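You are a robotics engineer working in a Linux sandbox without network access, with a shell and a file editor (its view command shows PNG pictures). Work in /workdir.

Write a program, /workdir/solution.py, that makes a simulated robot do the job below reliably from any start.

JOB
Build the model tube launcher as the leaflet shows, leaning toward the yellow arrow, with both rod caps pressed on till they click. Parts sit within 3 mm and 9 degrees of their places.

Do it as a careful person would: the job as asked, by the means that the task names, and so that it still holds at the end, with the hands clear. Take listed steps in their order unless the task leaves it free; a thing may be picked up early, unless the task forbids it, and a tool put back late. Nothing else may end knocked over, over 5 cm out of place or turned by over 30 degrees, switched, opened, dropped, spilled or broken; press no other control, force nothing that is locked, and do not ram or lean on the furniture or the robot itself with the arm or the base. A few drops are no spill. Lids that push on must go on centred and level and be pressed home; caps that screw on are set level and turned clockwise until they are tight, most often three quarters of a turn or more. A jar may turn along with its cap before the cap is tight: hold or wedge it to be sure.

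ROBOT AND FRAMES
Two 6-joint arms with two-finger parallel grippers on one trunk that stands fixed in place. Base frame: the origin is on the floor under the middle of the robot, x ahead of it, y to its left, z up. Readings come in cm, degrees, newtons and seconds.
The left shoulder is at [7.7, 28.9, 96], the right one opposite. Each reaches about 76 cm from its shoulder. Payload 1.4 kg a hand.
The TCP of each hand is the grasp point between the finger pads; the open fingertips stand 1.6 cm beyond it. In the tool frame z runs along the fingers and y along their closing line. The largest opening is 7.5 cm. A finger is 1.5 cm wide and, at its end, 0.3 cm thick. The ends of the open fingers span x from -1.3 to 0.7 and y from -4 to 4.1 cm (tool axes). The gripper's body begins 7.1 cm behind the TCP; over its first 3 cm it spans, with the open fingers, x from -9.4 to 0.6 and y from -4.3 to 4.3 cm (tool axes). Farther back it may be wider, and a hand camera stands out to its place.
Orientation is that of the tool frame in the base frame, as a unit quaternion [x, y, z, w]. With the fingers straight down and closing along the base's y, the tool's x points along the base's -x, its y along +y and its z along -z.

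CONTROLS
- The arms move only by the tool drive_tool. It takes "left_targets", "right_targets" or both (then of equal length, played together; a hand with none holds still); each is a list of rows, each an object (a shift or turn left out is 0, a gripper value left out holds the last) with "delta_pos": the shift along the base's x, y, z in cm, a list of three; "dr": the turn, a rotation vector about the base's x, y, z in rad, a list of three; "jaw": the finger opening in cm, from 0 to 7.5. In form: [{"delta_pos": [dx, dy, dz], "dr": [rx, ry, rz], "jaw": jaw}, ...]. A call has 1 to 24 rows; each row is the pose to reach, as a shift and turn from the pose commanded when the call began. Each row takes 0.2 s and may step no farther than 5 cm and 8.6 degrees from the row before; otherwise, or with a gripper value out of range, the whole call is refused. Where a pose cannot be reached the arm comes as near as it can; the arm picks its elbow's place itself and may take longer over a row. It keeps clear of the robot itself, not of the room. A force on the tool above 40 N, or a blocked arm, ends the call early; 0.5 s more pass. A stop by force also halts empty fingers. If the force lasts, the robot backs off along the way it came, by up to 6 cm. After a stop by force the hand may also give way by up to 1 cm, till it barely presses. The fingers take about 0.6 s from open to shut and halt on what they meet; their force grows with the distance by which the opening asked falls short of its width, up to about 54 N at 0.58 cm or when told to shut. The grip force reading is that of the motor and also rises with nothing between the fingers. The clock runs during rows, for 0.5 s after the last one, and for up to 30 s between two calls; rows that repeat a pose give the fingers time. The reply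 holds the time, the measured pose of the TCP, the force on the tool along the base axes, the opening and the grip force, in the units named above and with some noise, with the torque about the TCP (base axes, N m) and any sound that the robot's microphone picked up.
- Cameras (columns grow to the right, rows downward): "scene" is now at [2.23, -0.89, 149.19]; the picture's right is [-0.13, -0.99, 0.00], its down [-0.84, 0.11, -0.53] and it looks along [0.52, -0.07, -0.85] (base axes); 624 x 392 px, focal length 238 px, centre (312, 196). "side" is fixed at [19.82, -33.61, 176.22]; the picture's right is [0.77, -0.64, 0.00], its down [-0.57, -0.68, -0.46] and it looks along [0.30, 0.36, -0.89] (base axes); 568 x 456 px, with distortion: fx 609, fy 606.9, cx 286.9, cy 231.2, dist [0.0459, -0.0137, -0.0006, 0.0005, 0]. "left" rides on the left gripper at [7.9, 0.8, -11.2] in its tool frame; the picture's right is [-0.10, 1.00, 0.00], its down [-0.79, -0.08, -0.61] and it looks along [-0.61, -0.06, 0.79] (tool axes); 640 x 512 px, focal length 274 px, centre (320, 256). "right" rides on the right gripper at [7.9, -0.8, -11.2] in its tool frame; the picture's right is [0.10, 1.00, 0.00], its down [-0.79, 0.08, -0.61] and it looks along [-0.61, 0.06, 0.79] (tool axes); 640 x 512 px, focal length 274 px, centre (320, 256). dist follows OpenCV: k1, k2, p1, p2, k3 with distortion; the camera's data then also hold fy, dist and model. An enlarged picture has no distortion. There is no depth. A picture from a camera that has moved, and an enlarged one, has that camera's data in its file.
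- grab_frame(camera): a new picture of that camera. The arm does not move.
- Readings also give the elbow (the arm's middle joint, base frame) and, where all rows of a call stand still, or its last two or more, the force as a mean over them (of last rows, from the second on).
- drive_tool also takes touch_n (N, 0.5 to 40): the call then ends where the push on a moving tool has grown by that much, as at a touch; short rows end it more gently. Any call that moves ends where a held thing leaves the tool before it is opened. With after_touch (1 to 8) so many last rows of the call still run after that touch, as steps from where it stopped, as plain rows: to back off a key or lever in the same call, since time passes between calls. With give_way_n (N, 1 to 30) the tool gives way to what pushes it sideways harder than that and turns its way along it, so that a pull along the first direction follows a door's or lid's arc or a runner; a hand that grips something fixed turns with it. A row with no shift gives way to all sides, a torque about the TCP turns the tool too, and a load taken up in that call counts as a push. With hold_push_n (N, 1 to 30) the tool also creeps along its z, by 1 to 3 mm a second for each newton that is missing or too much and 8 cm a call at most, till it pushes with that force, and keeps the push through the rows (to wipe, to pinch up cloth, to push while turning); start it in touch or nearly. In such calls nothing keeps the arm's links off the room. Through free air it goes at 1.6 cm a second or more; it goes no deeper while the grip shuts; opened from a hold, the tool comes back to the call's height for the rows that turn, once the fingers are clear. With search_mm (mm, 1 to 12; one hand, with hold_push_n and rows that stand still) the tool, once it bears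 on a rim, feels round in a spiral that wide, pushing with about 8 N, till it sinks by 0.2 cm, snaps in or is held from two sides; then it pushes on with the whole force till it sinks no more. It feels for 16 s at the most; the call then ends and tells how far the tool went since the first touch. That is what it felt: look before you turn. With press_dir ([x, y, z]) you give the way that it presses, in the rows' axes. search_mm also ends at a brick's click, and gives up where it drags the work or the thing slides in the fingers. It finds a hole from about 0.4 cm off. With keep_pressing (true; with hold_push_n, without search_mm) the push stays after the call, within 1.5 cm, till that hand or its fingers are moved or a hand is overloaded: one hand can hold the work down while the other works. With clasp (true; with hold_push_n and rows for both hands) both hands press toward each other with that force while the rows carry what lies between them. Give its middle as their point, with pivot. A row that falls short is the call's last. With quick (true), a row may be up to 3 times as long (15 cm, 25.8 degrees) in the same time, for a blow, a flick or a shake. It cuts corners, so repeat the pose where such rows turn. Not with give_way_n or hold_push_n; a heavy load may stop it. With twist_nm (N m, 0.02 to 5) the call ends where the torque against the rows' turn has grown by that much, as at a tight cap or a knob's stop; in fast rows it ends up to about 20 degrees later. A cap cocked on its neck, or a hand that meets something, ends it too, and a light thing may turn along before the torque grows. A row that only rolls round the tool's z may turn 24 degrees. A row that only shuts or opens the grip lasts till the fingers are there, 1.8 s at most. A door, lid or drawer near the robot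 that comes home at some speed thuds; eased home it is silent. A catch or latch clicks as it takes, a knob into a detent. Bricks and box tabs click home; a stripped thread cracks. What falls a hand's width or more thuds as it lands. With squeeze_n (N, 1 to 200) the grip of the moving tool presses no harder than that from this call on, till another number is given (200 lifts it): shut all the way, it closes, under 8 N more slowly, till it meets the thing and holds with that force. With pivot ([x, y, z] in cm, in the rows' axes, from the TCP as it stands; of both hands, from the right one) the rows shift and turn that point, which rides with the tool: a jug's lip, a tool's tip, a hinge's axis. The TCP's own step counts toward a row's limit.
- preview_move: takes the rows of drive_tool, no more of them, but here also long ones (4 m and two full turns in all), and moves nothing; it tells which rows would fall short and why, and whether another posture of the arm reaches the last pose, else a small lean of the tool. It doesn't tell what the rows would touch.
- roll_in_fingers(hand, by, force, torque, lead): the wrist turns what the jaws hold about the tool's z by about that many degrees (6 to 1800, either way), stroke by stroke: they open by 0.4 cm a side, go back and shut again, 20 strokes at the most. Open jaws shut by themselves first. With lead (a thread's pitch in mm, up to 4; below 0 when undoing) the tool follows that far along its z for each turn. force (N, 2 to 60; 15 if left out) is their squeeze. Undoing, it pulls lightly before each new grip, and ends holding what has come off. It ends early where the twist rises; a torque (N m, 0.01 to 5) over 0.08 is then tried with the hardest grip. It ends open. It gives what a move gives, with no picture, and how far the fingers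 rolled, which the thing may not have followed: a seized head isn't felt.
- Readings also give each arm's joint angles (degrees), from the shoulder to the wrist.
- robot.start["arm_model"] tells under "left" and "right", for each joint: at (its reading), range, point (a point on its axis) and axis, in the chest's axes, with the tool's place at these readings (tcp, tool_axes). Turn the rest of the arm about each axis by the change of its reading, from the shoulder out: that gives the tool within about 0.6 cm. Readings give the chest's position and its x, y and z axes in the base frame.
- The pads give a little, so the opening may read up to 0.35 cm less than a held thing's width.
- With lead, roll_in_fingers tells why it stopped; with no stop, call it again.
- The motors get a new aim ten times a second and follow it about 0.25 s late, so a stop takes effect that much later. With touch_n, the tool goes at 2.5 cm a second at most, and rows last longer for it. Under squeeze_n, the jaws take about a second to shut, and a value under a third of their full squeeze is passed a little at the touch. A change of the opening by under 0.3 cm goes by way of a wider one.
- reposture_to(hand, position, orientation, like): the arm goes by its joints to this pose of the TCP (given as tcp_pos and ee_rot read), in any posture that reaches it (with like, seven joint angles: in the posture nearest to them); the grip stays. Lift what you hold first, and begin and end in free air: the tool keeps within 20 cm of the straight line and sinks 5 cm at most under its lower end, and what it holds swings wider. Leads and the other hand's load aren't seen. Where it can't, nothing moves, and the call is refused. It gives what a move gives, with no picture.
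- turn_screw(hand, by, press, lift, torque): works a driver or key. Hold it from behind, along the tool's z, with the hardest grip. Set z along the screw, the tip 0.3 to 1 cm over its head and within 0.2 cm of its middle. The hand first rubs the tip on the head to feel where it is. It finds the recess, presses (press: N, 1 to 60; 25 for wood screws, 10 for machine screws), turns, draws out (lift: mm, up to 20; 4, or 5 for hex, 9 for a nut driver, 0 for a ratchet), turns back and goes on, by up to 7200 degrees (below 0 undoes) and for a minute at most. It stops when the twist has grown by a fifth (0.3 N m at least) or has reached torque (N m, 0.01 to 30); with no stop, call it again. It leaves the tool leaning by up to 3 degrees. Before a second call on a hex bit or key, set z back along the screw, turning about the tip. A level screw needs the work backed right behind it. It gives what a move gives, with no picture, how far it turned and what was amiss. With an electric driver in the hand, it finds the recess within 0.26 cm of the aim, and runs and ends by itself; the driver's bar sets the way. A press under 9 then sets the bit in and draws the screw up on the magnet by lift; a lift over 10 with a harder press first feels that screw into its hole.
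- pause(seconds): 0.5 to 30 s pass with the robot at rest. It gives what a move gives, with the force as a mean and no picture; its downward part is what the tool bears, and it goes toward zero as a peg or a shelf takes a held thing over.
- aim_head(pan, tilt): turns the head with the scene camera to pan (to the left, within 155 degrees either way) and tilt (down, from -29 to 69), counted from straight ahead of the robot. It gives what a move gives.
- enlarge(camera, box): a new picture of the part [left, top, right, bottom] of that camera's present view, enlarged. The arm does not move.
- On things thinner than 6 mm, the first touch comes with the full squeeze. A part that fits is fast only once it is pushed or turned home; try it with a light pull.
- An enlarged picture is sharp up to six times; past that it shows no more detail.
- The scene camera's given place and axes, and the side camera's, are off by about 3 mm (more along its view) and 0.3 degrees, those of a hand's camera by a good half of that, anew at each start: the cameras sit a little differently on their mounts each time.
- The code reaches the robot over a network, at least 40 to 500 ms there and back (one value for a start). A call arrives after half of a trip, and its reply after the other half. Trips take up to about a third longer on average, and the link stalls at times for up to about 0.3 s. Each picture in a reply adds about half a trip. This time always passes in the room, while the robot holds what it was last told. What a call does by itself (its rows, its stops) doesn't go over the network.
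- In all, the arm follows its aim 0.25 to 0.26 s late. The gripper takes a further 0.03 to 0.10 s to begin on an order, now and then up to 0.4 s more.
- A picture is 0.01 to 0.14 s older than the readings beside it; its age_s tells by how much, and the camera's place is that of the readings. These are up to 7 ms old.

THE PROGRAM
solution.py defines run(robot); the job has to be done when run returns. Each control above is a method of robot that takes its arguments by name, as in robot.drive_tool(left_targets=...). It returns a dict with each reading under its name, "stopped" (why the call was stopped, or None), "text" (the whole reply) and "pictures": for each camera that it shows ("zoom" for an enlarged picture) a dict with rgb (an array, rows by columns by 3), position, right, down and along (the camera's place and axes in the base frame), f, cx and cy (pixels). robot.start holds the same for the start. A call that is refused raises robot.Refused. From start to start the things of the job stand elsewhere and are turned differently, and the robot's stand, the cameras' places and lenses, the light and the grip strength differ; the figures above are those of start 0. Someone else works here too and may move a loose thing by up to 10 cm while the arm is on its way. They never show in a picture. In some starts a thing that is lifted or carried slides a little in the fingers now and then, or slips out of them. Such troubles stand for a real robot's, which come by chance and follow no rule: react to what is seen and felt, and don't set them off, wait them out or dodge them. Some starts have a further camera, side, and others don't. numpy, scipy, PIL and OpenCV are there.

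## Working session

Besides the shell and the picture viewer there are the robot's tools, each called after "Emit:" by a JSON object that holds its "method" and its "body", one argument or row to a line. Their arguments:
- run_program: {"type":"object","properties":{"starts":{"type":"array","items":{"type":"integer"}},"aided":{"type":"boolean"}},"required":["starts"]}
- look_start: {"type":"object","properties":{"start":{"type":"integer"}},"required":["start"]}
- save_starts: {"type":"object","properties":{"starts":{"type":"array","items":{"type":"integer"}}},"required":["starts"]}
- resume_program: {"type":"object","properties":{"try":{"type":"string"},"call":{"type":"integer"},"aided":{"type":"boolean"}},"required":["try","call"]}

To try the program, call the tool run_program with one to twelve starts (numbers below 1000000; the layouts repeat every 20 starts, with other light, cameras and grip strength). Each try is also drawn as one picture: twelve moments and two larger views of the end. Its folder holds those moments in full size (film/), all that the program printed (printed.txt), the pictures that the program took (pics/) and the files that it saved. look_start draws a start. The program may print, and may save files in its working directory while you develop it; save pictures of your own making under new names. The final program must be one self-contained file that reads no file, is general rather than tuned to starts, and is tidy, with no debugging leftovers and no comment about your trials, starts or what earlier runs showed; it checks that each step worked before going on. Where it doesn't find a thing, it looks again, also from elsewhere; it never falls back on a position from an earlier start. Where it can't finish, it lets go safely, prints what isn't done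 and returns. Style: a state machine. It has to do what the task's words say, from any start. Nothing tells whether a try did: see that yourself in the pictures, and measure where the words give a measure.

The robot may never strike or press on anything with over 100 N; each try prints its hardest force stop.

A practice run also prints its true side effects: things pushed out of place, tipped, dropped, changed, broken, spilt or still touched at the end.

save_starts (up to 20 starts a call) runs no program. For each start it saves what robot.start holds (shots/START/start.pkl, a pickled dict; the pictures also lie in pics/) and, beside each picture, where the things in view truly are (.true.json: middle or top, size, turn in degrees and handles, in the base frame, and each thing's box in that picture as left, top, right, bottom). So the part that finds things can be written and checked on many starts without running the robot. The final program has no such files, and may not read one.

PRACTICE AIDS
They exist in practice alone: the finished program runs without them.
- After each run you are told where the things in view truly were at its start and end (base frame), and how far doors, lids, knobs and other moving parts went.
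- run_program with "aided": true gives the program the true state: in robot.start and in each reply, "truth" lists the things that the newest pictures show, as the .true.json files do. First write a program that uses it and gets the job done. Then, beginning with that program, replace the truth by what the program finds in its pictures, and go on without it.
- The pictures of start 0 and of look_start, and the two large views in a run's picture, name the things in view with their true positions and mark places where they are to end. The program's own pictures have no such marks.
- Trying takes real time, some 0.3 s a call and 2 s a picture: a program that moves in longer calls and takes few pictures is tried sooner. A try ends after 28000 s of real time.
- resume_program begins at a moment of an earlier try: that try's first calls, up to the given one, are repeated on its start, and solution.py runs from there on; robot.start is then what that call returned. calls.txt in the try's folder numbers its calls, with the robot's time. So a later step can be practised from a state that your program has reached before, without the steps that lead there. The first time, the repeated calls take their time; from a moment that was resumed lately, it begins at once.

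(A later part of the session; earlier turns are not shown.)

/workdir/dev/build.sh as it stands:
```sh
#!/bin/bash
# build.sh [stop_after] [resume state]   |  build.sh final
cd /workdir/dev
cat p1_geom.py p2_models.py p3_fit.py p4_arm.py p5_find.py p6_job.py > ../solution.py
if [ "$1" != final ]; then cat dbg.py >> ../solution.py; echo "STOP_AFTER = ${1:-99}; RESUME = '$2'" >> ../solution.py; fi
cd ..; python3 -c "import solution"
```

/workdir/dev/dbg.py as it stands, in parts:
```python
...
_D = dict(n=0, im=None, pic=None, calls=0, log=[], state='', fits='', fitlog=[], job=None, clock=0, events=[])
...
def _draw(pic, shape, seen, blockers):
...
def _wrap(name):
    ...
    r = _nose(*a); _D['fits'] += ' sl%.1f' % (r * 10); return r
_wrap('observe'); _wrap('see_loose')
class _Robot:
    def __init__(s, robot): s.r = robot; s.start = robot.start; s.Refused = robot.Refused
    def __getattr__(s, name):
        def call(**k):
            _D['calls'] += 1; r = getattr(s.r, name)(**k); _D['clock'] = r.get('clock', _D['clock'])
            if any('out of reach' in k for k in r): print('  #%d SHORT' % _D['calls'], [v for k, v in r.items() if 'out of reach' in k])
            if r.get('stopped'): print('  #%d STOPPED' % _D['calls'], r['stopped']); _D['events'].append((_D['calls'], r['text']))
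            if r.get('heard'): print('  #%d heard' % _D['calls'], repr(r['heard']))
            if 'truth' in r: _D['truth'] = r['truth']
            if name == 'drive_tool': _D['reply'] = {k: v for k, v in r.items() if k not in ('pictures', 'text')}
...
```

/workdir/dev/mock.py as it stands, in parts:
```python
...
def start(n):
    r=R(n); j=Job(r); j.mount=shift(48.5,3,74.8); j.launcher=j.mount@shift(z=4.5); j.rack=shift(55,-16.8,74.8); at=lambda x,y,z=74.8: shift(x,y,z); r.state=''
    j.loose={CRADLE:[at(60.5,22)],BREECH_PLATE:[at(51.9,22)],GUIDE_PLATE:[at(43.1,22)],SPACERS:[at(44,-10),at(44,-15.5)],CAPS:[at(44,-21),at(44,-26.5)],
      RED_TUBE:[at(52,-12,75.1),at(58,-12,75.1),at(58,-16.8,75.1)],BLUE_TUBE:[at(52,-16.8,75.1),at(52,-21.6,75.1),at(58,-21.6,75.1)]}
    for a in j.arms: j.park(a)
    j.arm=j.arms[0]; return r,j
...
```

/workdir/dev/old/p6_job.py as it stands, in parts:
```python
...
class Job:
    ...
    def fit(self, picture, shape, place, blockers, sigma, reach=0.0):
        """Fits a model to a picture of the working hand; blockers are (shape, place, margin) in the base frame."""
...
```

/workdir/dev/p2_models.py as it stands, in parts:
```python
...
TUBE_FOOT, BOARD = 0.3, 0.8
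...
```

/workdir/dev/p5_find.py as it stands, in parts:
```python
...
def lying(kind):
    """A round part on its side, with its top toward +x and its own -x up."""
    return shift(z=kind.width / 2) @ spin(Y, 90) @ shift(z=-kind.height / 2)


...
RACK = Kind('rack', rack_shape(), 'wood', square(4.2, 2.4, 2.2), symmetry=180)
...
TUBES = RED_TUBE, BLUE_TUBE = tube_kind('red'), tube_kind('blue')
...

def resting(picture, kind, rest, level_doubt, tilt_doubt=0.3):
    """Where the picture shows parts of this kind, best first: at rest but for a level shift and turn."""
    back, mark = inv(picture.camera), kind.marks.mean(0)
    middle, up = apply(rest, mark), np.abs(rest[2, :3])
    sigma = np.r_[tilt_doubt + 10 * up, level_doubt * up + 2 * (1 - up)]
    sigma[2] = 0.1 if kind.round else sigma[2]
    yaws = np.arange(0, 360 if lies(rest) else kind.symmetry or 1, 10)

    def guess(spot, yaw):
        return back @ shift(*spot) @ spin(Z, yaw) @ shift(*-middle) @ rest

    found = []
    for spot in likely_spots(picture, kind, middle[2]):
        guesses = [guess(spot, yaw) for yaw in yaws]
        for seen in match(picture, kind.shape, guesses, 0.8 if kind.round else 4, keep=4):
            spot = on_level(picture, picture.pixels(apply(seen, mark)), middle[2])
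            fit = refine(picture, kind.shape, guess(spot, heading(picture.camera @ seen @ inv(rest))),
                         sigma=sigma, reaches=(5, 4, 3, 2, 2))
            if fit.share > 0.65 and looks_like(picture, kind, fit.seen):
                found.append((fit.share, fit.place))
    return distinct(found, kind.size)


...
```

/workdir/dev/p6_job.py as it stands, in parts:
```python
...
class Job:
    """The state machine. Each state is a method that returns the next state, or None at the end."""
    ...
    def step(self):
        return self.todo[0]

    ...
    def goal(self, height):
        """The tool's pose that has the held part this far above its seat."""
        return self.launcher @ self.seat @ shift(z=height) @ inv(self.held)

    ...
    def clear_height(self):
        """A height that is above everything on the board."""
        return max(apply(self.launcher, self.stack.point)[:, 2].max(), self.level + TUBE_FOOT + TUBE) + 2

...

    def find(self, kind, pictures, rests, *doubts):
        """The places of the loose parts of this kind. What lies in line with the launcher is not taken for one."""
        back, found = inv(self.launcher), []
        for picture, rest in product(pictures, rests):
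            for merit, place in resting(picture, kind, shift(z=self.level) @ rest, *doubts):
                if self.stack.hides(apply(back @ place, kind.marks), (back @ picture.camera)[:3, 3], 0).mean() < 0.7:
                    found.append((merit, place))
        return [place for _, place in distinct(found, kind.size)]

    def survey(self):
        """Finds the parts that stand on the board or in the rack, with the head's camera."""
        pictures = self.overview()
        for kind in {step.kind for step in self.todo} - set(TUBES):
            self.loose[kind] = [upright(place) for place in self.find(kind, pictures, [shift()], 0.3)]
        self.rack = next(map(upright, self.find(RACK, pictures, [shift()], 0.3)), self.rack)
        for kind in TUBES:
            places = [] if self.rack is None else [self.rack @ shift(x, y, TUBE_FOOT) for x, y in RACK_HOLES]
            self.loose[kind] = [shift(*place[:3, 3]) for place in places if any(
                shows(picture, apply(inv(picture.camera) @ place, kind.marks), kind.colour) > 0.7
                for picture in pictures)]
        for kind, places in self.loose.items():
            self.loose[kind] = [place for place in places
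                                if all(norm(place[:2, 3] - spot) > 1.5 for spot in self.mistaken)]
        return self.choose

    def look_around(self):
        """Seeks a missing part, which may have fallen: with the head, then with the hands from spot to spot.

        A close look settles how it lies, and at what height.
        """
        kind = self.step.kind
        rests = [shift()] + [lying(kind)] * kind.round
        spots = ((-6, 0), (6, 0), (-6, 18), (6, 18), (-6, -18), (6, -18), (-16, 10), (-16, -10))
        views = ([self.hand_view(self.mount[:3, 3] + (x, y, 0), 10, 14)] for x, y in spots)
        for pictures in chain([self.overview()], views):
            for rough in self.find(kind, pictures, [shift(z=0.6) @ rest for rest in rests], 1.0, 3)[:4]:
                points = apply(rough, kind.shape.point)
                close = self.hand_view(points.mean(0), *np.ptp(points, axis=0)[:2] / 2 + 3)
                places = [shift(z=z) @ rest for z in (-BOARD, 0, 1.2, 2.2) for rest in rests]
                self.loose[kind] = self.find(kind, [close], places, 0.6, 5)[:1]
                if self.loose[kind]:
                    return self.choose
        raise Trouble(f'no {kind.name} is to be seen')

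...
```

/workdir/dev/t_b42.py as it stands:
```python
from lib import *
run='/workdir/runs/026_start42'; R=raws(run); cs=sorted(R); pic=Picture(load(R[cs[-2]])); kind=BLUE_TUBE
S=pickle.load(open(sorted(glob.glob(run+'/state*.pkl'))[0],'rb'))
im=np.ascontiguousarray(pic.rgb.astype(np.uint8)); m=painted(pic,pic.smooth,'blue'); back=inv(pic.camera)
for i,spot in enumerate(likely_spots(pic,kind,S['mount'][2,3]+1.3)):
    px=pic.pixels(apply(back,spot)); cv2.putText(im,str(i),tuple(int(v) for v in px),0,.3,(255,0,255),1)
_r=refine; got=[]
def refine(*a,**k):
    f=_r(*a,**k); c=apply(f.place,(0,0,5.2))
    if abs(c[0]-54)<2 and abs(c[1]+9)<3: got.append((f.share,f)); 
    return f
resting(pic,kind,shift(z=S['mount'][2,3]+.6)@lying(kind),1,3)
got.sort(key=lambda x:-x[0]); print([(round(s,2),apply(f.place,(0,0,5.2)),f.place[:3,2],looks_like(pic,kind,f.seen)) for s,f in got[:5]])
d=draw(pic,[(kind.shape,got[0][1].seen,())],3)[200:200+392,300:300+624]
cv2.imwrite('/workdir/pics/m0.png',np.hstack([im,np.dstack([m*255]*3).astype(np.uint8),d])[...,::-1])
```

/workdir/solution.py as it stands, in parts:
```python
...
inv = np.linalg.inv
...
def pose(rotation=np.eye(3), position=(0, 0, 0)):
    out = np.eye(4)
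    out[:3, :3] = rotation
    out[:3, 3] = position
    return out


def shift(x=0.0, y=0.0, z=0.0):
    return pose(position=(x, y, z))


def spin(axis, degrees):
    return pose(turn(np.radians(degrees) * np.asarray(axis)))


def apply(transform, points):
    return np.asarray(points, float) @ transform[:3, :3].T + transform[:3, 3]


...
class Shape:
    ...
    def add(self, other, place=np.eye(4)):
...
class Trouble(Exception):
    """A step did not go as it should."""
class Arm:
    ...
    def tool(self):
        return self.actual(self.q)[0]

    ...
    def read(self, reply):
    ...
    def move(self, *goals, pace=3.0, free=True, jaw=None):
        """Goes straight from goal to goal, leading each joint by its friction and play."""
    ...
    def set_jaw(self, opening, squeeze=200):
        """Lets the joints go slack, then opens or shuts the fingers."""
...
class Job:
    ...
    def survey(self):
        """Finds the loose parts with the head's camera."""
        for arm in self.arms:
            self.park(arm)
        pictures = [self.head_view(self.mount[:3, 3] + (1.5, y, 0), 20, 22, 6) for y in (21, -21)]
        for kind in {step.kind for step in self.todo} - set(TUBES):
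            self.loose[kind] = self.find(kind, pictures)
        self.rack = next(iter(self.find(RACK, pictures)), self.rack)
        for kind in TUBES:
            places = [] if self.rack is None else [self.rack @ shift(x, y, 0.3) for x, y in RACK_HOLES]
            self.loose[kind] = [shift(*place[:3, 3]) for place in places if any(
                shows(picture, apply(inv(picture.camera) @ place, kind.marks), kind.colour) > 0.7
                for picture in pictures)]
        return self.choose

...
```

View /workdir/pics/m0.png

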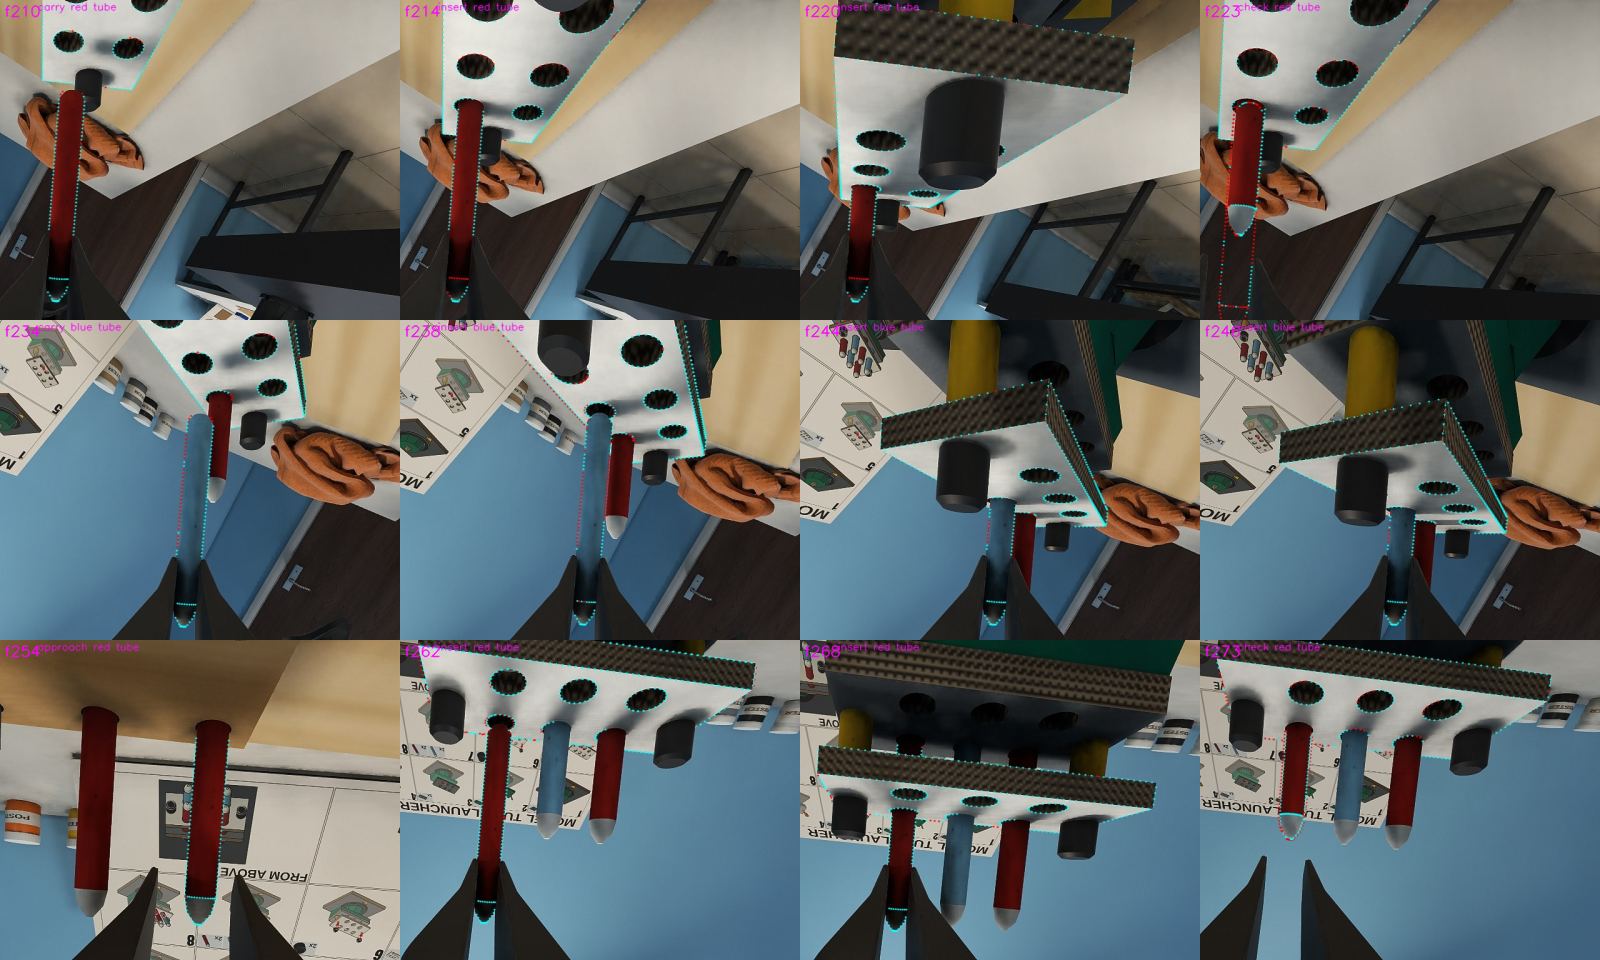

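```bash
cd /workdir/dev; sed -i 's/^resting(pic/import lib; lib.refine=refine\nresting(pic/' t_b42.py; sed -i 's/^d=draw.*/d=draw(pic,[(kind.shape,g[1].seen,()) for g in got[:1]],3)[200:200+392,300:300+624]/' t_b42.py; python3 t_b42.py
```

```text
[(np.float64(0.59), array([54.53, -9.94, 76.56]), array([-0.23,  0.97,  0.  ]), True), (np.float64(0.55), array([ 55.65, -10.34,  77.07]), array([-1.  ,  0.03,  0.  ]), np.False_), (np.float64(0.52), array([53.1 , -9.16, 76.38]), array([-0.22,  0.98,  0.03]), np.False_), (np.float64(0.51), array([53.54, -8.79, 77.62]), array([-0.2 ,  0.98, -0.05]), True), (np.float64(0.51), array([53.53, -8.79, 77.63]), array([-0.2 ,  0.98, -0.05]), True)]
```

View /workdir/pics/m0.png

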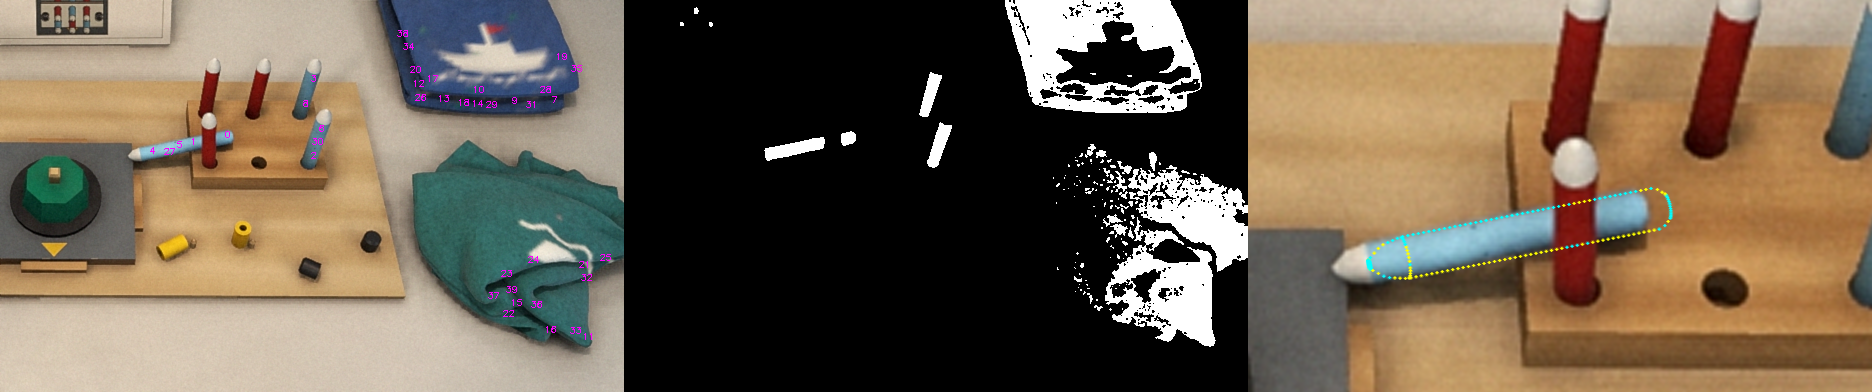

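```bash
cd /workdir/dev; python3 - <<'E'
def sub(f,a,b):
    s=open(f).read(); assert s.count(a)==1,(f,a,s.count(a)); open(f,'w').write(s.replace(a,b))
sub('p5_find.py',"def resting(picture, kind, rest, level_doubt, tilt_doubt=0.3):","def resting(picture, kind, rest, level_doubt=0.3, tilt_doubt=0.3, enough=0.65):")
sub('p5_find.py',"if fit.share > 0.65 and looks_like","if fit.share > enough and looks_like")
sub('p5_find.py',"guesses, 0.8 if kind.round else 4, keep=4)","guesses, 1.2 if kind.round else 4, keep=4)")
sub('p6_job.py',"def find(self, kind, pictures, rests, *doubts):","def find(self, kind, pictures, rests=(shift(),), **options):")
sub('p6_job.py',"shift(z=self.level) @ rest, *doubts)","shift(z=self.level) @ rest, **options)")
sub('p6_job.py',"self.find(kind, pictures, [shift()], 0.3)]","self.find(kind, pictures)]")
sub('p6_job.py',"self.find(RACK, pictures, [shift()], 0.3))","self.find(RACK, pictures))")
sub('p6_job.py',"""        rests = [shift()] + [lying(kind)] * kind.round
""","""        rests = [shift()] + [lying(kind)] * kind.round
        levelled = [shift(z=level) @ rest for level in (-BOARD, 0, 1.2, 2.2) for rest in rests]
""")
sub('p6_job.py',"self.find(kind, pictures, [shift(z=0.6) @ rest for rest in rests], 1.0, 3)[:4]:","self.find(kind, pictures, rests, level_doubt=1.5, tilt_doubt=3, enough=0.45)[:5]:")
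sub('p6_job.py',"""                places = [shift(z=z) @ rest for z in (-BOARD, 0, 1.2, 2.2) for rest in rests]
                self.loose[kind] = self.find(kind, [close], places, 0.6, 5)[:1]
""","""                self.loose[kind] = self.find(kind, [close], levelled, level_doubt=0.6, tilt_doubt=5)[:1]
""")
s=open('dbg.py').read()
s=s.replace("_wrap('observe'); _wrap('see_loose')","""_wrap('observe'); _wrap('see_loose')
_find = Job.find
def _fi(self, kind, pictures, *a, **k):
    out = _find(self, kind, pictures, *a, **k)
    if k:
        print('  #%d %s' % (_D['calls'], 'rough' if 'enough' in k else 'CLOSE'), '; '.join('%s %s' % (apply(p, (0, 0, kind.height / 2)).round(1), p[:3, 2]) for p in out[:3]))
        _D['fitlog'].append(dict(call=_D['calls'], state='find', camera=pictures[-1].camera, kind=kind.name, out=out, level=self.level, launcher=self.launcher, built=len(self.built)))
        if 'enough' not in k and out: _draw(pictures[0], kind.shape, inv(pictures[0].camera) @ out[0], ())
    return out
Job.find = _fi""")
open('dbg.py','w').write(s)
E
cat > exp_drop.py <<'E'

_carry = Job.carry; _dropped = set()
def _ca(self):
    n = len(self.built); rng = np.random.default_rng(int(abs(self.robot.start['left_tcp_pos'][0]) * 100) + n)
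    if n in _dropped or n not in DROPS: return _carry(self)
    _dropped.add(n); arm = self.arm; kind = self.step.kind
    top = self.clear_height() + (8 if kind in TUBES else 1)
    up = shift(z=top - arm.tool[2, 3]) @ arm.tool
    to = up[:3, 3] + rng.uniform(0, 0.8 if kind.round else 0.3) * (self.goal(8)[:3, 3] - up[:3, 3]) * (1, 1, 0) + rng.normal(0, 0.5, 3)
    rot = spin(Z, rng.uniform(-40, 40) if kind.round else rng.uniform(-10, 10)) @ spin(Y, -rng.uniform(15, 35) if kind.round else -rng.uniform(0, 8)) @ pose(up[:3, :3])
    arm.move(up, shift(*to) @ rot); print('DROP', kind.name, to)
    arm.set_jaw(min(kind.width + 2, 7.5)); self.robot.pause(seconds=1.5); arm.set_jaw(0)
    raise Trouble('dropped')
_ca.__name__ = 'carry'
Job.carry = _ca
E
./build.sh 99; cat exp_drop.py >> ../solution.py; echo "DROPS = (2, 3, 5, 6, 7, 10)" >> ../solution.py; cd ..; python3 -c "import solution"
```

```text
(no output)
```

Emit:
{"method": "run_program", "body": {
  "starts": [40,41,42,43]
}}

```text
start 40: the program ran to its end; ended at 622 s after 242 calls; force stops 0; side effects: none; picture: runs/028_start40/film.png
truly, at the start (base frame, cm): launcher cradle middle [59.6, 22.0, 78.4], turned -90.0 degrees; breech plate middle [51.9, 22.0, 75.5], turned -90.0 degrees; spacer middle [44.0, -10.0, 76.1], turned -90.0 degrees; spacer middle [44.0, -15.5, 76.1], turned -90.0 degrees; guide plate middle [43.1, 22.0, 75.3], turned -90.0 degrees; red launch tube middle [58.0, -12.0, 80.3], turned -90.0 degrees; blue launch tube middle [58.0, -21.6, 80.3], turned -90.0 degrees; red launch tube middle [58.0, -16.8, 80.3], turned -90.0 degrees; blue launch tube middle [52.0, -16.8, 80.3], turned -90.0 degrees; red launch tube middle [52.0, -12.0, 80.3], turned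 -90.0 degrees; blue launch tube middle [52.0, -21.6, 80.3], turned -90.0 degrees; rod cap middle [44.0, -21.0, 75.6], turned -90.0 degrees; rod cap middle [44.0, -26.5, 75.6], turned -90.0 degrees; teal t-shirt middle [44.8, -40.5, 76.2], its own corners (two of the hem, then the upper outer ends) [[49.9, -38.2, 74.3], [44.4, -41.1, 74.2], [41.6, -34.3, 74.1], [49.2, -52.0, 74.1]], the middle of its top edge [40.3, -44.0, 74.2], 22% lying open; launcher mount middle [48.5, 3.0, 77.7], turned -90.0 degrees; launcher board middle [51.5, 3.0, 75.5], turned -90.0 degrees
truly, at the end (base frame, cm): launcher cradle middle [47.7, 3.0, 82.9], turned -94.0 degrees; breech plate middle [48.2, 2.9, 82.3], turned -94.0 degrees; spacer middle [37.8, 0.8, 75.1], turned -55.0 degrees; spacer middle [47.7, 8.6, 84.1], turned -97.0 degrees; guide plate middle [43.1, 22.0, 75.3], turned -90.0 degrees; red launch tube middle [58.0, -12.0, 80.3], turned -90.0 degrees; blue launch tube middle [58.0, -21.6, 80.3], turned -90.0 degrees; red launch tube middle [58.0, -16.8, 80.3], turned -90.0 degrees; blue launch tube middle [52.0, -16.8, 80.3], turned -90.0 degrees; red launch tube middle [52.0, -12.0, 80.3], turned -90.0 degrees; blue launch tube middle [52.0, -21.6, 80.3], turned -90.0 degrees; rod cap middle [44.0, -21.0, 75.6], turned -90.0 degrees; rod cap middle [44.0, -26.5, 75.6], turned -90.0 degrees; teal t-shirt middle [44.8, -40.5, 76.2], its own corners (two of the hem, then the upper outer ends) [[49.9, -38.2, 74.3], [44.4, -41.1, 74.2], [41.6, -34.3, 74.1], [49.2, -52.0, 74.1]], the middle of its top edge [40.3, -44.0, 74.2], 22% lying open; orange t-shirt middle [46.7, 46.5, 76.5], its own corners (two of the hem, then the upper outer ends) [[45.2, 42.7, 74.2], [50.2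, 46.7, 77.9], [57.4, 48.7, 75.8], [36.2, 41.3, 74.1]], the middle of its top edge [52.0, 58.4, 74.5], 22% lying open
Trouble: dropped
Trouble: the spacer is not in its place
Trouble: the spacer is not where it was
Trouble: the spacer is not where it was
Trouble: the spacer is not where it was
Trouble: the spacer is not where it was
Trouble: the spacer is not where it was
Trouble: the spacer is not where it was
Trouble: the spacer is not where it was
Trouble: the spacer is not where it was
Not done: spacer, guide plate, rod cap, rod cap, red tube, blue tube, red tube, blue tube, red tube, blue tube

start 41: the program ran to its end; ended at 550 s after 208 calls; force stops 0; side effects: none; picture: runs/028_start41/film.png
truly, at the start (base frame, cm): launcher cradle middle [59.6, 22.0, 78.4], turned -90.0 degrees; breech plate middle [51.9, 22.0, 75.5], turned -90.0 degrees; spacer middle [44.0, -10.0, 76.1], turned -90.0 degrees; spacer middle [44.0, -15.5, 76.1], turned -90.0 degrees; guide plate middle [43.1, 22.0, 75.3], turned -90.0 degrees; red launch tube middle [58.0, -12.0, 80.3], turned -90.0 degrees; blue launch tube middle [58.0, -21.6, 80.3], turned -90.0 degrees; red launch tube middle [58.0, -16.8, 80.3], turned -90.0 degrees; blue launch tube middle [52.0, -16.8, 80.3], turned -90.0 degrees; red launch tube middle [52.0, -12.0, 80.3], turned -90.0 degrees; blue launch tube middle [52.0, -21.6, 80.3], turned -90.0 degrees; rod cap middle [44.0, -21.0, 75.6], turned -90.0 degrees; rod cap middle [44.0, -26.5, 75.6], turned -90.0 degrees; teal t-shirt middle [44.8, -40.5, 76.2], its own corners (two of the hem, then the upper outer ends) [[49.9, -38.2, 74.3], [44.4, -41.1, 74.2], [41.6, -34.3, 74.1], [49.2, -52.0, 74.1]], the middle of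 its top edge [40.3, -44.0, 74.2], 22% lying open; launcher mount middle [48.5, 3.0, 77.7], turned -90.0 degrees; launcher board middle [51.5, 3.0, 75.5], turned -90.0 degrees
truly, at the end (base frame, cm): launcher cradle middle [47.7, 3.1, 82.9], turned -91.0 degrees; breech plate middle [48.2, 3.0, 82.3], turned -91.0 degrees; spacer middle [45.6, -0.6, 77.2], turned -67.0 degrees; spacer middle [47.5, 8.7, 84.1], turned -96.0 degrees; guide plate middle [43.1, 22.0, 75.3], turned -90.0 degrees; red launch tube middle [58.0, -12.0, 80.3], turned -90.0 degrees; blue launch tube middle [58.0, -21.6, 80.3], turned -90.0 degrees; red launch tube middle [58.0, -16.8, 80.3], turned -90.0 degrees; blue launch tube middle [52.0, -16.8, 80.3], turned -90.0 degrees; red launch tube middle [52.0, -12.0, 80.3], turned -90.0 degrees; blue launch tube middle [52.0, -21.6, 80.3], turned -90.0 degrees; rod cap middle [44.0, -21.0, 75.6], turned -90.0 degrees; rod cap middle [44.0, -26.5, 75.6], turned -90.0 degrees; teal t-shirt middle [44.8, -40.5, 76.2], its own corners (two of the hem, then the upper outer ends) [[49.9, -38.2, 74.3], [44.4, -41.1, 74.2], [41.6, -34.3, 74.1], [49.2, -52.0, 74.1]], the middle of its top edge [40.3, -44.0, 74.2], 22% lying open; orange t-shirt middle [46.7, 46.5, 76.5], its own corners (two of the hem, then the upper outer ends) [[45.2, 42.7, 74.2], [50.2, 46.7, 77.9], [57.4, 48.7, 75.8], [36.2, 41.3, 74.1]], the middle of its top edge [52.0, 58.4, 74.5], 22% lying open
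Trouble: dropped
Trouble: the spacer is not in its place
Trouble: the spacer is not where it was
Trouble: the spacer is not where it was
Trouble: the spacer is not where it was
Trouble: the spacer is not where it was
Trouble: the spacer is not where it was
Trouble: the spacer is not where it was
Trouble: the spacer is not where it was
Trouble: the spacer is not where it was
Not done: spacer, guide plate, rod cap, rod cap, red tube, blue tube, red tube, blue tube, red tube, blue tube

start 42: the program ran to its end; ended at 336 s after 143 calls; force stops 0; side effects: none; picture: runs/028_start42/film.png
truly, at the start (base frame, cm): launcher cradle middle [59.6, 22.0, 78.4], turned -90.0 degrees; breech plate middle [51.9, 22.0, 75.5], turned -90.0 degrees; spacer middle [44.0, -10.0, 76.1], turned -90.0 degrees; spacer middle [44.0, -15.5, 76.1], turned -90.0 degrees; guide plate middle [43.1, 22.0, 75.3], turned -90.0 degrees; red launch tube middle [58.0, -12.0, 80.3], turned -90.0 degrees; blue launch tube middle [58.0, -21.6, 80.3], turned -90.0 degrees; red launch tube middle [58.0, -16.8, 80.3], turned -90.0 degrees; blue launch tube middle [52.0, -16.8, 80.3], turned -90.0 degrees; red launch tube middle [52.0, -12.0, 80.3], turned -90.0 degrees; blue launch tube middle [52.0, -21.6, 80.3], turned -90.0 degrees; rod cap middle [44.0, -21.0, 75.6], turned -90.0 degrees; rod cap middle [44.0, -26.5, 75.6], turned -90.0 degrees; launcher mount middle [48.5, 3.0, 77.7], turned -90.0 degrees; launcher board middle [51.5, 3.0, 75.5], turned -90.0 degrees; teal t-shirt middle [44.8, -40.5, 76.2], its own corners (two of the hem, then the upper outer ends) [[49.9, -38.2, 74.3], [44.4, -41.1, 74.2], [41.6, -34.3, 74.1], [49.2, -52.0, 74.1]], the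 middle of its top edge [40.3, -44.0, 74.2], 22% lying open
truly, at the end (base frame, cm): launcher cradle middle [47.6, 2.9, 82.9], turned -90.0 degrees; breech plate middle [48.2, 2.9, 82.3], turned -90.0 degrees; spacer middle [42.8, -0.5, 76.7], turned 74.0 degrees; spacer middle [47.3, 8.5, 84.1], turned -92.0 degrees; guide plate middle [43.1, 22.0, 75.3], turned -90.0 degrees; red launch tube middle [58.0, -12.0, 80.3], turned -90.0 degrees; blue launch tube middle [58.0, -21.6, 80.3], turned -90.0 degrees; red launch tube middle [58.0, -16.8, 80.3], turned -90.0 degrees; blue launch tube middle [52.0, -16.8, 80.3], turned -90.0 degrees; red launch tube middle [52.0, -12.0, 80.3], turned -90.0 degrees; blue launch tube middle [52.0, -21.6, 80.3], turned -90.0 degrees; rod cap middle [44.0, -21.0, 75.6], turned -90.0 degrees; rod cap middle [44.0, -26.5, 75.6], turned -90.0 degrees; teal t-shirt middle [44.8, -40.5, 76.2], its own corners (two of the hem, then the upper outer ends) [[49.9, -38.2, 74.3], [44.4, -41.1, 74.2], [41.6, -34.3, 74.1], [49.2, -52.0, 74.1]], the middle of its top edge [40.3, -44.0, 74.2], 22% lying open; orange t-shirt middle [46.7, 46.5, 76.5], its own corners (two of the hem, then the upper outer ends) [[45.2, 42.7, 74.2], [50.2, 46.7, 77.9], [57.4, 48.7, 75.8], [36.2, 41.3, 74.1]], the middle of its top edge [52.0, 58.4, 74.5], 22% lying open
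pped
Trouble: the right arm has no straight way to its goal
Trouble: the right arm has no straight way to its goal
Trouble: the right arm has no straight way to its goal
Trouble: the right arm has no straight way to its goal
Trouble: the right arm has no straight way to its goal
Trouble: the right arm has no straight way to its goal
Trouble: the right arm has no straight way to its goal
Not done: spacer, guide plate, rod cap, rod cap, red tube, blue tube, red tube, blue tube, red tube, blue tube

start 43: the program ran to its end; ended at 546 s after 236 calls; force stops 0; side effects: none; picture: runs/028_start43/film.png
truly, at the start (base frame, cm): launcher cradle middle [59.6, 22.0, 78.4], turned -90.0 degrees; breech plate middle [51.9, 22.0, 75.5], turned -90.0 degrees; spacer middle [44.0, -10.0, 76.1], turned -90.0 degrees; spacer middle [44.0, -15.5, 76.1], turned -90.0 degrees; guide plate middle [43.1, 22.0, 75.3], turned -90.0 degrees; red launch tube middle [58.0, -12.0, 80.3], turned -90.0 degrees; blue launch tube middle [58.0, -21.6, 80.3], turned -90.0 degrees; red launch tube middle [58.0, -16.8, 80.3], turned -90.0 degrees; blue launch tube middle [52.0, -16.8, 80.3], turned -90.0 degrees; red launch tube middle [52.0, -12.0, 80.3], turned -90.0 degrees; blue launch tube middle [52.0, -21.6, 80.3], turned -90.0 degrees; rod cap middle [44.0, -21.0, 75.6], turned -90.0 degrees; rod cap middle [44.0, -26.5, 75.6], turned -90.0 degrees; launcher mount middle [48.5, 3.0, 77.7], turned -90.0 degrees; teal t-shirt middle [44.8, -40.5, 76.2], its own corners (two of the hem, then the upper outer ends) [[49.9, -38.2, 74.3], [44.4, -41.1, 74.2], [41.6, -34.3, 74.1], [49.2, -52.0, 74.1]], the middle of its top edge [40.3, -44.0, 74.2], 22% lying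 open; launcher board middle [51.5, 3.0, 75.5], turned -90.0 degrees
truly, at the end (base frame, cm): launcher cradle middle [47.7, 3.0, 82.9], turned -87.0 degrees; breech plate middle [48.3, 3.1, 82.3], turned -87.0 degrees; spacer middle [43.5, -5.6, 75.5], turned -86.0 degrees; spacer middle [47.1, 8.6, 84.1], turned -82.0 degrees; guide plate middle [43.2, 22.0, 75.3], turned -90.0 degrees; red launch tube middle [58.1, -12.0, 80.3], turned -90.0 degrees; blue launch tube middle [58.1, -21.6, 80.3], turned -90.0 degrees; red launch tube middle [58.1, -16.8, 80.3], turned -90.0 degrees; blue launch tube middle [52.1, -16.8, 80.3], turned -90.0 degrees; red launch tube middle [52.1, -12.0, 80.3], turned -90.0 degrees; blue launch tube middle [52.1, -21.6, 80.3], turned -90.0 degrees; rod cap middle [44.1, -21.0, 75.6], turned -90.0 degrees; rod cap middle [44.1, -26.5, 75.6], turned -90.0 degrees; teal t-shirt middle [44.8, -40.5, 76.2], its own corners (two of the hem, then the upper outer ends) [[49.9, -38.2, 74.3], [44.4, -41.1, 74.2], [41.6, -34.3, 74.1], [49.2, -52.0, 74.1]], the middle of its top edge [40.3, -44.0, 74.2], 22% lying open; orange t-shirt middle [46.7, 46.5, 76.5], its own corners (two of the hem, then the upper outer ends) [[45.2, 42.7, 74.2], [50.2, 46.7, 77.9], [57.4, 48.7, 75.8], [36.2, 41.3, 74.1]], the middle of its top edge [52.0, 58.4, 74.5], 22% lying open
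 place
Trouble: the fingers do not get round the spacer
Trouble: the fingers do not get round the spacer
Trouble: the fingers do not get round the spacer
Trouble: the spacer is not where it was
Trouble: the fingers do not get round the spacer
Trouble: the fingers do not get round the spacer
Trouble: the fingers do not get round the spacer
Trouble: the fingers do not get round the spacer
Not done: spacer, guide plate, rod cap, rod cap, red tube, blue tube, red tube, blue tube, red tube, blue tube
```

```bash
cd /workdir; for s in 40 41; do echo == $s; sed -n '/DROP/,$p' runs/028_start$s/log.txt | grep -v "obs\|recover\|revisit\|loose\|survey" | cut -c1-230 | head -42; done
```

```text
== 40
DROP spacer [ 42.16   2.91  91.02]
  #79 heard 'thud'
Trouble: dropped
  #84 check  (0.75/416 -1.7 0.7 -0.2 r 0.9 0.2 0.2) h0.99 (0.35/33 0 4.1 6.4 r -0.8 0.0 0) (W0.23/21 0 0.3 4.4 r -0.1 0 0) 
Trouble: the spacer is not in its place
#88 choose spacer t=187 
  #91 see -19.2 -2.0 -35.2 r -0.2 -0.2 -0.2  (0.99/104 -1.6 2.0 -1.8 r -0.2 0.1 0.0)
  #93 see -5.8 -1.1 -9.0 r -0.1 0 -0.4  (0.97/102 -0.2 0.1 0.2 r 0 -0.2 0)
#96 carry open 1.39
  #113 check  (0.77/422 -0.6 1.2 0.4 r 0.2 0.1 0.3) h0.99 (0.96/75 0 -0.2 -0.6 r -0.2 0 0) 
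#113 choose spacer t=231 
#113 look_around 
  #117 rough [ 37.30   0.00  75.60] [ 0.93  0.36 -0.02]; [ 37.30   0.00  75.60] [-0.93 -0.36  0.02]; [ 43.30   2.10  75.40] [ 0.02 -1.00 -0.00]
  #120 CLOSE 
  #122 CLOSE 
  #124 CLOSE [ 43.80   2.40  74.30] [ 0.01  1.00 -0.02]
#124 choose spacer t=258 
  #129 see -39.9 -3.2 -69.6 r 0.2 -0.8 -1.0  (0.23/22 -13.0 -8.6 -7.1 r -0.1 1.7 0.0) (W0.28/29 -22.3 21.0 4.8 r -0.6 -0.6 0.0)
Trouble: the spacer is not where it was
#133 choose spacer t=285 
#133 look_around 
  #135 rough [ 37.30   0.00  75.50] [ 0.93  0.36 -0.02]; [ 43.40   2.50  75.30] [-0.02  1.00  0.00]; [ 37.50   0.10  75.60] [-0.93 -0.37 -0.01]
  #138 CLOSE 
  #142 CLOSE [ 44.00   2.40  74.40] [ 0.01 -1.00 -0.02]
#142 choose spacer t=313 
  #145 see -38.6 -5.1 -69.1 r 0.8 -1.2 -1.0  (0.35/27 -12.6 8.1 5.2 r -1.3 -4.1 0.0) (W0.39/31 -22.8 -21.5 -6.9 r 0.5 -2.5 0)
Trouble: the spacer is not where it was
#149 choose spacer t=335 
#149 look_around 
  #151 rough [ 43.30   2.00  75.30] [ 0.01 -1.00 -0.00]; [ 37.30   0.00  75.60] [ 0.93  0.36 -0.02]; [ 37.50   0.10  75.60] [-0.93 -0.37 -0.01]
  #154 CLOSE [ 43.80   2.40  74.30] [ 0.01  1.00 -0.03]; [ 41.30   2.00  78.50] [-0.01 -1.00  0.02]
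#154 choose spacer t=347 
  #159 see -21.7 -15.6 -41.7 r 3.2 0 -2.1  (0.24/25 -7.5 -12.8 -10.5 r -1.1 0.1 0) (W0.36/36 -23.1 17.9 5.6 r -1.0 -1.9 0)
Trouble: the spacer is not where it was
#163 choose spacer t=375 
#163 look_around 
  #165 rough [ 37.30   0.00  75.60] [ 0.94  0.35 -0.03]; [ 43.40   2.40  75.30] [-0.01  1.00  0.00]; [ 43.40   2.00  75.30] [ 0.03 -1.00 -0.00]
  #168 CLOSE 
  #173 CLOSE [ 43.90   2.50  74.40] [ 0.02 -1.00 -0.04]
#173 choose spacer t=405 
  #176 see -17.0 -14.3 -40.9 r 2.6 0.6 -1.6  (0.39/31 -23.3 -9.1 -7.5 r 0.9 -3.5 0) (W0.41/32 -23.8 -19.1 -5.8 r 1.0 -2.0 0.0)
Trouble: the spacer is not where it was
== 41
DROP spacer [42.60 -1.36 90.14]
  #74 heard 'thud'
Trouble: dropped
  #79 check  (0.69/381 -0.7 1.8 2.0 r 0.5 0.2 -0.6) h0.96 (0.29/21 0 -4.3 -5.1 r 0.5 0 0.0) (W0.31/33 0 -0.4 23.5 r -0.1 0.0 0.0) 
Trouble: the spacer is not in its place
#83 choose spacer t=191 
  #86 see -19.0 -0.5 -33.9 r -0.5 -0.1 -0.1  (0.97/102 -1.1 1.1 -1.0 r -0.3 -0.2 0)
  #88 see -5.8 -0.7 -9.0 r 0.1 -0.2 -0.2  (0.98/103 -0.4 0.9 -0.2 r 0.2 0 0.0)
#91 carry open 1.38
  #106 check  (0.67/369 0.3 -0.2 0.5 r 0.1 -0.4 -0.7) h0.93 (0.95/88 0 -0.1 -0.4 r -0.1 -0.1 0.0) 
#106 choose spacer t=234 
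#106 look_around 
  #110 rough [45.70 -0.40 74.80] [ 0.95  0.32 -0.01]; [ 42.90   3.20  74.70] [ 0.03 -1.00 -0.00]; [47.20 -0.10 75.10] [ 0.03 -1.00  0.00]
  #112 CLOSE 
  #114 CLOSE [ 43.60   3.70  73.70] [ 0.01  1.00 -0.02]
#114 choose spacer t=256 
  #117 see -18.4 16.8 -37.7 r -3.0 0.7 1.4  (0.30/24 0.4 11.5 -4.0 r -0.7 -2.3 0) (W0.41/32 -23.6 18.2 -1.7 r -0.6 -5.6 0)
Trouble: the spacer is not where it was
#121 choose spacer t=280 
#121 look_around 
  #123 rough [45.70 -0.40 75.00] [ 0.95  0.32 -0.01]; [ 43.00   3.20  74.70] [ 0.03 -1.00 -0.00]; [ 43.00   3.60  74.70] [-0.01  1.00  0.00]
  #125 CLOSE 
  #127 CLOSE [ 43.80   3.70  73.50] [ 0.00  1.00 -0.02]
#127 choose spacer t=297 
  #130 see -40.3 5.9 -71.6 r -0.8 -0.8 1.3  (0.40/32 -25.9 11.5 -6.1 r -0.3 -4.2 0.0) (W0.42/34 -26.3 21.5 -1.8 r -0.2 -5.7 0.0)
Trouble: the spacer is not where it was
#134 choose spacer t=320 
#134 look_around 
  #136 rough [ 43.00   3.30  74.70] [ 0.02 -1.00 -0.00]; [45.60 -0.30 75.20] [ 0.94  0.33 -0.01]; [ 43.00   3.90  74.70] [-0.00  1.00  0.00]
  #139 CLOSE [ 43.60   3.70  73.70] [ 0.01  1.00 -0.02]; [ 43.60   3.70  73.70] [ 0.01 -1.00 -0.01]
#139 choose spacer t=334 
  #144 see -40.2 -3.6 -69.8 r 0.3 -0.7 -1.1  (0.42/43 -22.9 10.4 5.1 r -0.7 -0.1 0) (W0.44/44 3.1 1.3 -24.8 r 0.4 3.4 0)
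Trouble: the spacer is not where it was
#148 choose spacer t=363 
#148 look_around 
  #150 rough [ 43.00   3.20  74.70] [ 0.02 -1.00 -0.00]; [45.70 -0.40 75.10] [ 0.95  0.32 -0.01]; [46.80 -0.20 73.90] [-0.91 -0.41  0.01]
  #153 CLOSE [ 43.70   3.70  73.70] [ 0.01  1.00 -0.02]
#153 choose spacer t=376 
  #156 see -23.9 13.7 -43.9 r -2.5 0.0 1.2  (0.34/27 -4.3 -12.5 17.0 r -0.9 -3.1 0.0) (W0.41/32 -25.9 18.8 -4.5 r -0.4 -2.6 0)
Trouble: the spacer is not where it was
#160 choose spacer t=401 
#160 look_around 
```

```bash
cd /workdir; for s in 42 43; do echo == $s; sed -n '/DROP/,$p' runs/028_start$s/log.txt | grep -v "obs\|recover\|revisit\|loose\|survey" | cut -c1-200 | head -36; done
```

```text
== 42
DROP spacer [ 43.02   3.79  91.91]
Trouble: dropped
  #88 check  (0.69/388 -2.6 3.5 -1.3 r 0.9 0.4 -0.1) h0.98 (0.31/24 0 4.0 -4.9 r -0.9 0 0.0) (W0.24/23 0 -0.3 3.1 r 0.2 0 0.0) 
Trouble: the spacer is not in its place
#92 choose spacer t=208 
  #95 see -17.9 -0.4 -36.8 r -0.1 -0.3 0.1  (0.95/99 -0.5 -0.2 -4.0 r -0.2 0.1 0)
  #97 see -4.7 -0.2 -8.9 r -0.1 0.0 0  (0.98/103 -0.3 0.6 -0.2 r 0 0 0)
#100 carry open 1.39
  #117 check  (0.67/369 -0.2 -0.3 1.3 r -0.1 -0.3 -0.2) h0.93 (0.99/91 0.1 -0.5 -0.4 r -0.2 -0.1 0.0) 
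#117 choose spacer t=259 
#117 look_around 
  #121 rough [ 36.20   4.00  75.20] [ 0.96 -0.28  0.01]; [ 43.00   3.20  75.90] [ 0.01 -1.00 -0.00]; [ 43.00   3.70  75.90] [ 0.01  1.00  0.00]
  #124 CLOSE [ 36.00   3.80  75.60] [-0.96  0.28  0.00]; [ 36.10   3.80  75.50] [ 0.96 -0.28 -0.00]
#124 choose spacer t=276 
  #130 see 18.7 3.6 -26.0 r 0.3 -0.7 0.1  (1.00/60 -0.1 -3.6 2.0 r 0.1 0.5 0)
  #132 see 5.7 2.8 -5.1 r 0.1 -0.3 0.2  (1.00/60 0 -1.2 3.3 r -0.2 -0.2 0.0)
#135 carry open 1.29
DROP spacer [ 41.04   0.11  91.29]
  #138 heard 'thud'
Trouble: dropped
Trouble: the right arm has no straight way to its goal
Trouble: the right arm has no straight way to its goal
Trouble: the right arm has no straight way to its goal
Trouble: the right arm has no straight way to its goal
Trouble: the right arm has no straight way to its goal
Trouble: the right arm has no straight way to its goal
Trouble: the right arm has no straight way to its goal
#141 give_up 
Not done: spacer, guide plate, rod cap, rod cap, red tube, blue tube, red tube, blue tube, red tube, blue tube
left offset [-0.52  0.74  0.73] [-0.68  0.34  0.72] eye [  8.06   0.58 -11.57] fr [ 0.00 -0.41 -0.20 -0.14  0.03 -0.02] [ 0.37  1.72  0.96  1.26  1.10  0.81]
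right offset [ 4.69  1.04 -1.91] [ 1.33  0.79  0.09] eye [  7.92  -0.66 -11.40] fr [-0.00 -0.32 -0.24 -0.03 -0.03  0.00] [ 0.39  1.77  1.04  1.25  1.13  0.69]
== 43
DROP spacer [43.49 -4.95 89.55]
  #80 heard 'thud'
Trouble: dropped
  #85 check  (0.71/394 -0.1 1.2 0.6 r 0.4 0.2 0.1) h0.96 (0.31/24 0 4.0 -5.5 r -0.8 0 0.0) (W0.32/25 0 -0.9 32.9 r -0.3 0.0 0.0) 
Trouble: the spacer is not in its place
#89 choose spacer t=193 
  #92 see -18.6 0.3 -34.2 r -0.2 -0.1 0  (0.95/99 -2.0 -0.5 -1.7 r -0.2 0.0 0.0)
  #94 see -5.0 -0.2 -8.5 r -0.1 0.1 -0.1  (0.95/100 -0.3 0.5 0.2 r -0.1 -0.1 0)
#97 carry open 1.40
  #112 check  (0.72/398 -0.6 0.8 0.3 r 0.4 0.0 0.1) h0.97 (0.96/74 0 -0.1 -0.6 r -0.3 0 0.0) 
#112 choose spacer t=235 
#112 look_around 
  #116 rough [43.60 -6.10 75.40] [ 1.00  0.07  0.02]; [ 43.40   2.30  75.20] [ 0.02 -1.00 -0.00]; [ 43.40   2.60  75.20] [-0.00  1.00  0.00]
  #118 CLOSE [43.40 -6.10 75.50] [-1.00 -0.06  0.00]; [43.50 -6.10 75.50] [ 1.00  0.06 -0.00]
#118 choose spacer t=250 
  #120 see -15.4 -0.2 -28.8 r -0.2 0.3 -0.1  (0.93/96 0.2 0.1 -0.3 r 0.2 0.2 0.0)
  #122 see -19.7 0.1 -21.6 r -0.3 -2.3 0.6  (0.94/96 2.1 -0.5 0.9 r 0 -0.3 0)
Trouble: the fingers do not get round the spacer
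#130 choose spacer t=278 
#130 look_around 
  #132 rough [43.70 -6.10 75.40] [ 1.00  0.08  0.02]; [ 43.50   2.90  75.30] [-0.01  1.00  0.00]; [43.70 -6.10 75.30] [-1.00 -0.08 -0.02]
  #134 CLOSE [43.50 -6.10 75.50] [ 1.00  0.06  0.00]; [43.50 -6.20 75.50] [-1.00 -0.06  0.00]
#134 choose spacer t=288 
  #136 see -16.7 0.4 -32.7 r -0.2 0.2 0.0  (0.94/74 -0.2 -0.5 0.7 r 0.4 0.0 0)
  #138 see -21.2 -1.7 -28.3 r 0.3 -2.0 0.3  (0.92/73 2.2 0.5 -0.7 r 0.0 0.4 0.0)
Trouble: the fingers do not get round the spacer
#146 choose spacer t=317 
#146 look_around 
  #148 rough [43.70 -6.10 75.40] [ 1.00  0.07  0.02]; [ 43.50   2.80  75.20] [-0.02  1.00  0.00]; [43.70 -6.10 75.40] [-1.00 -0.08 -0.02]
  #150 CLOSE [43.50 -6.10 75.60] [-1.00 -0.06  0.00]; [43.50 -6.10 75.50] [ 1.00  0.06 -0.00]
#150 choose spacer t=328 
  #152 see -15.6 1.3 -27.9 r -0.2 0.3 0.0  (0.92/95 0.3 0.4 -0.6 r 0.2 0.3 0.0)
  #154 see -19.5 1.1 -21.2 r -0.2 -2.3 0.6  (0.92/95 2.3 -0.7 1.1 r -0.2 -0.4 0)
Trouble: the fingers do not get round the spacer
#162 choose spacer t=355 
#162 look_around 
```

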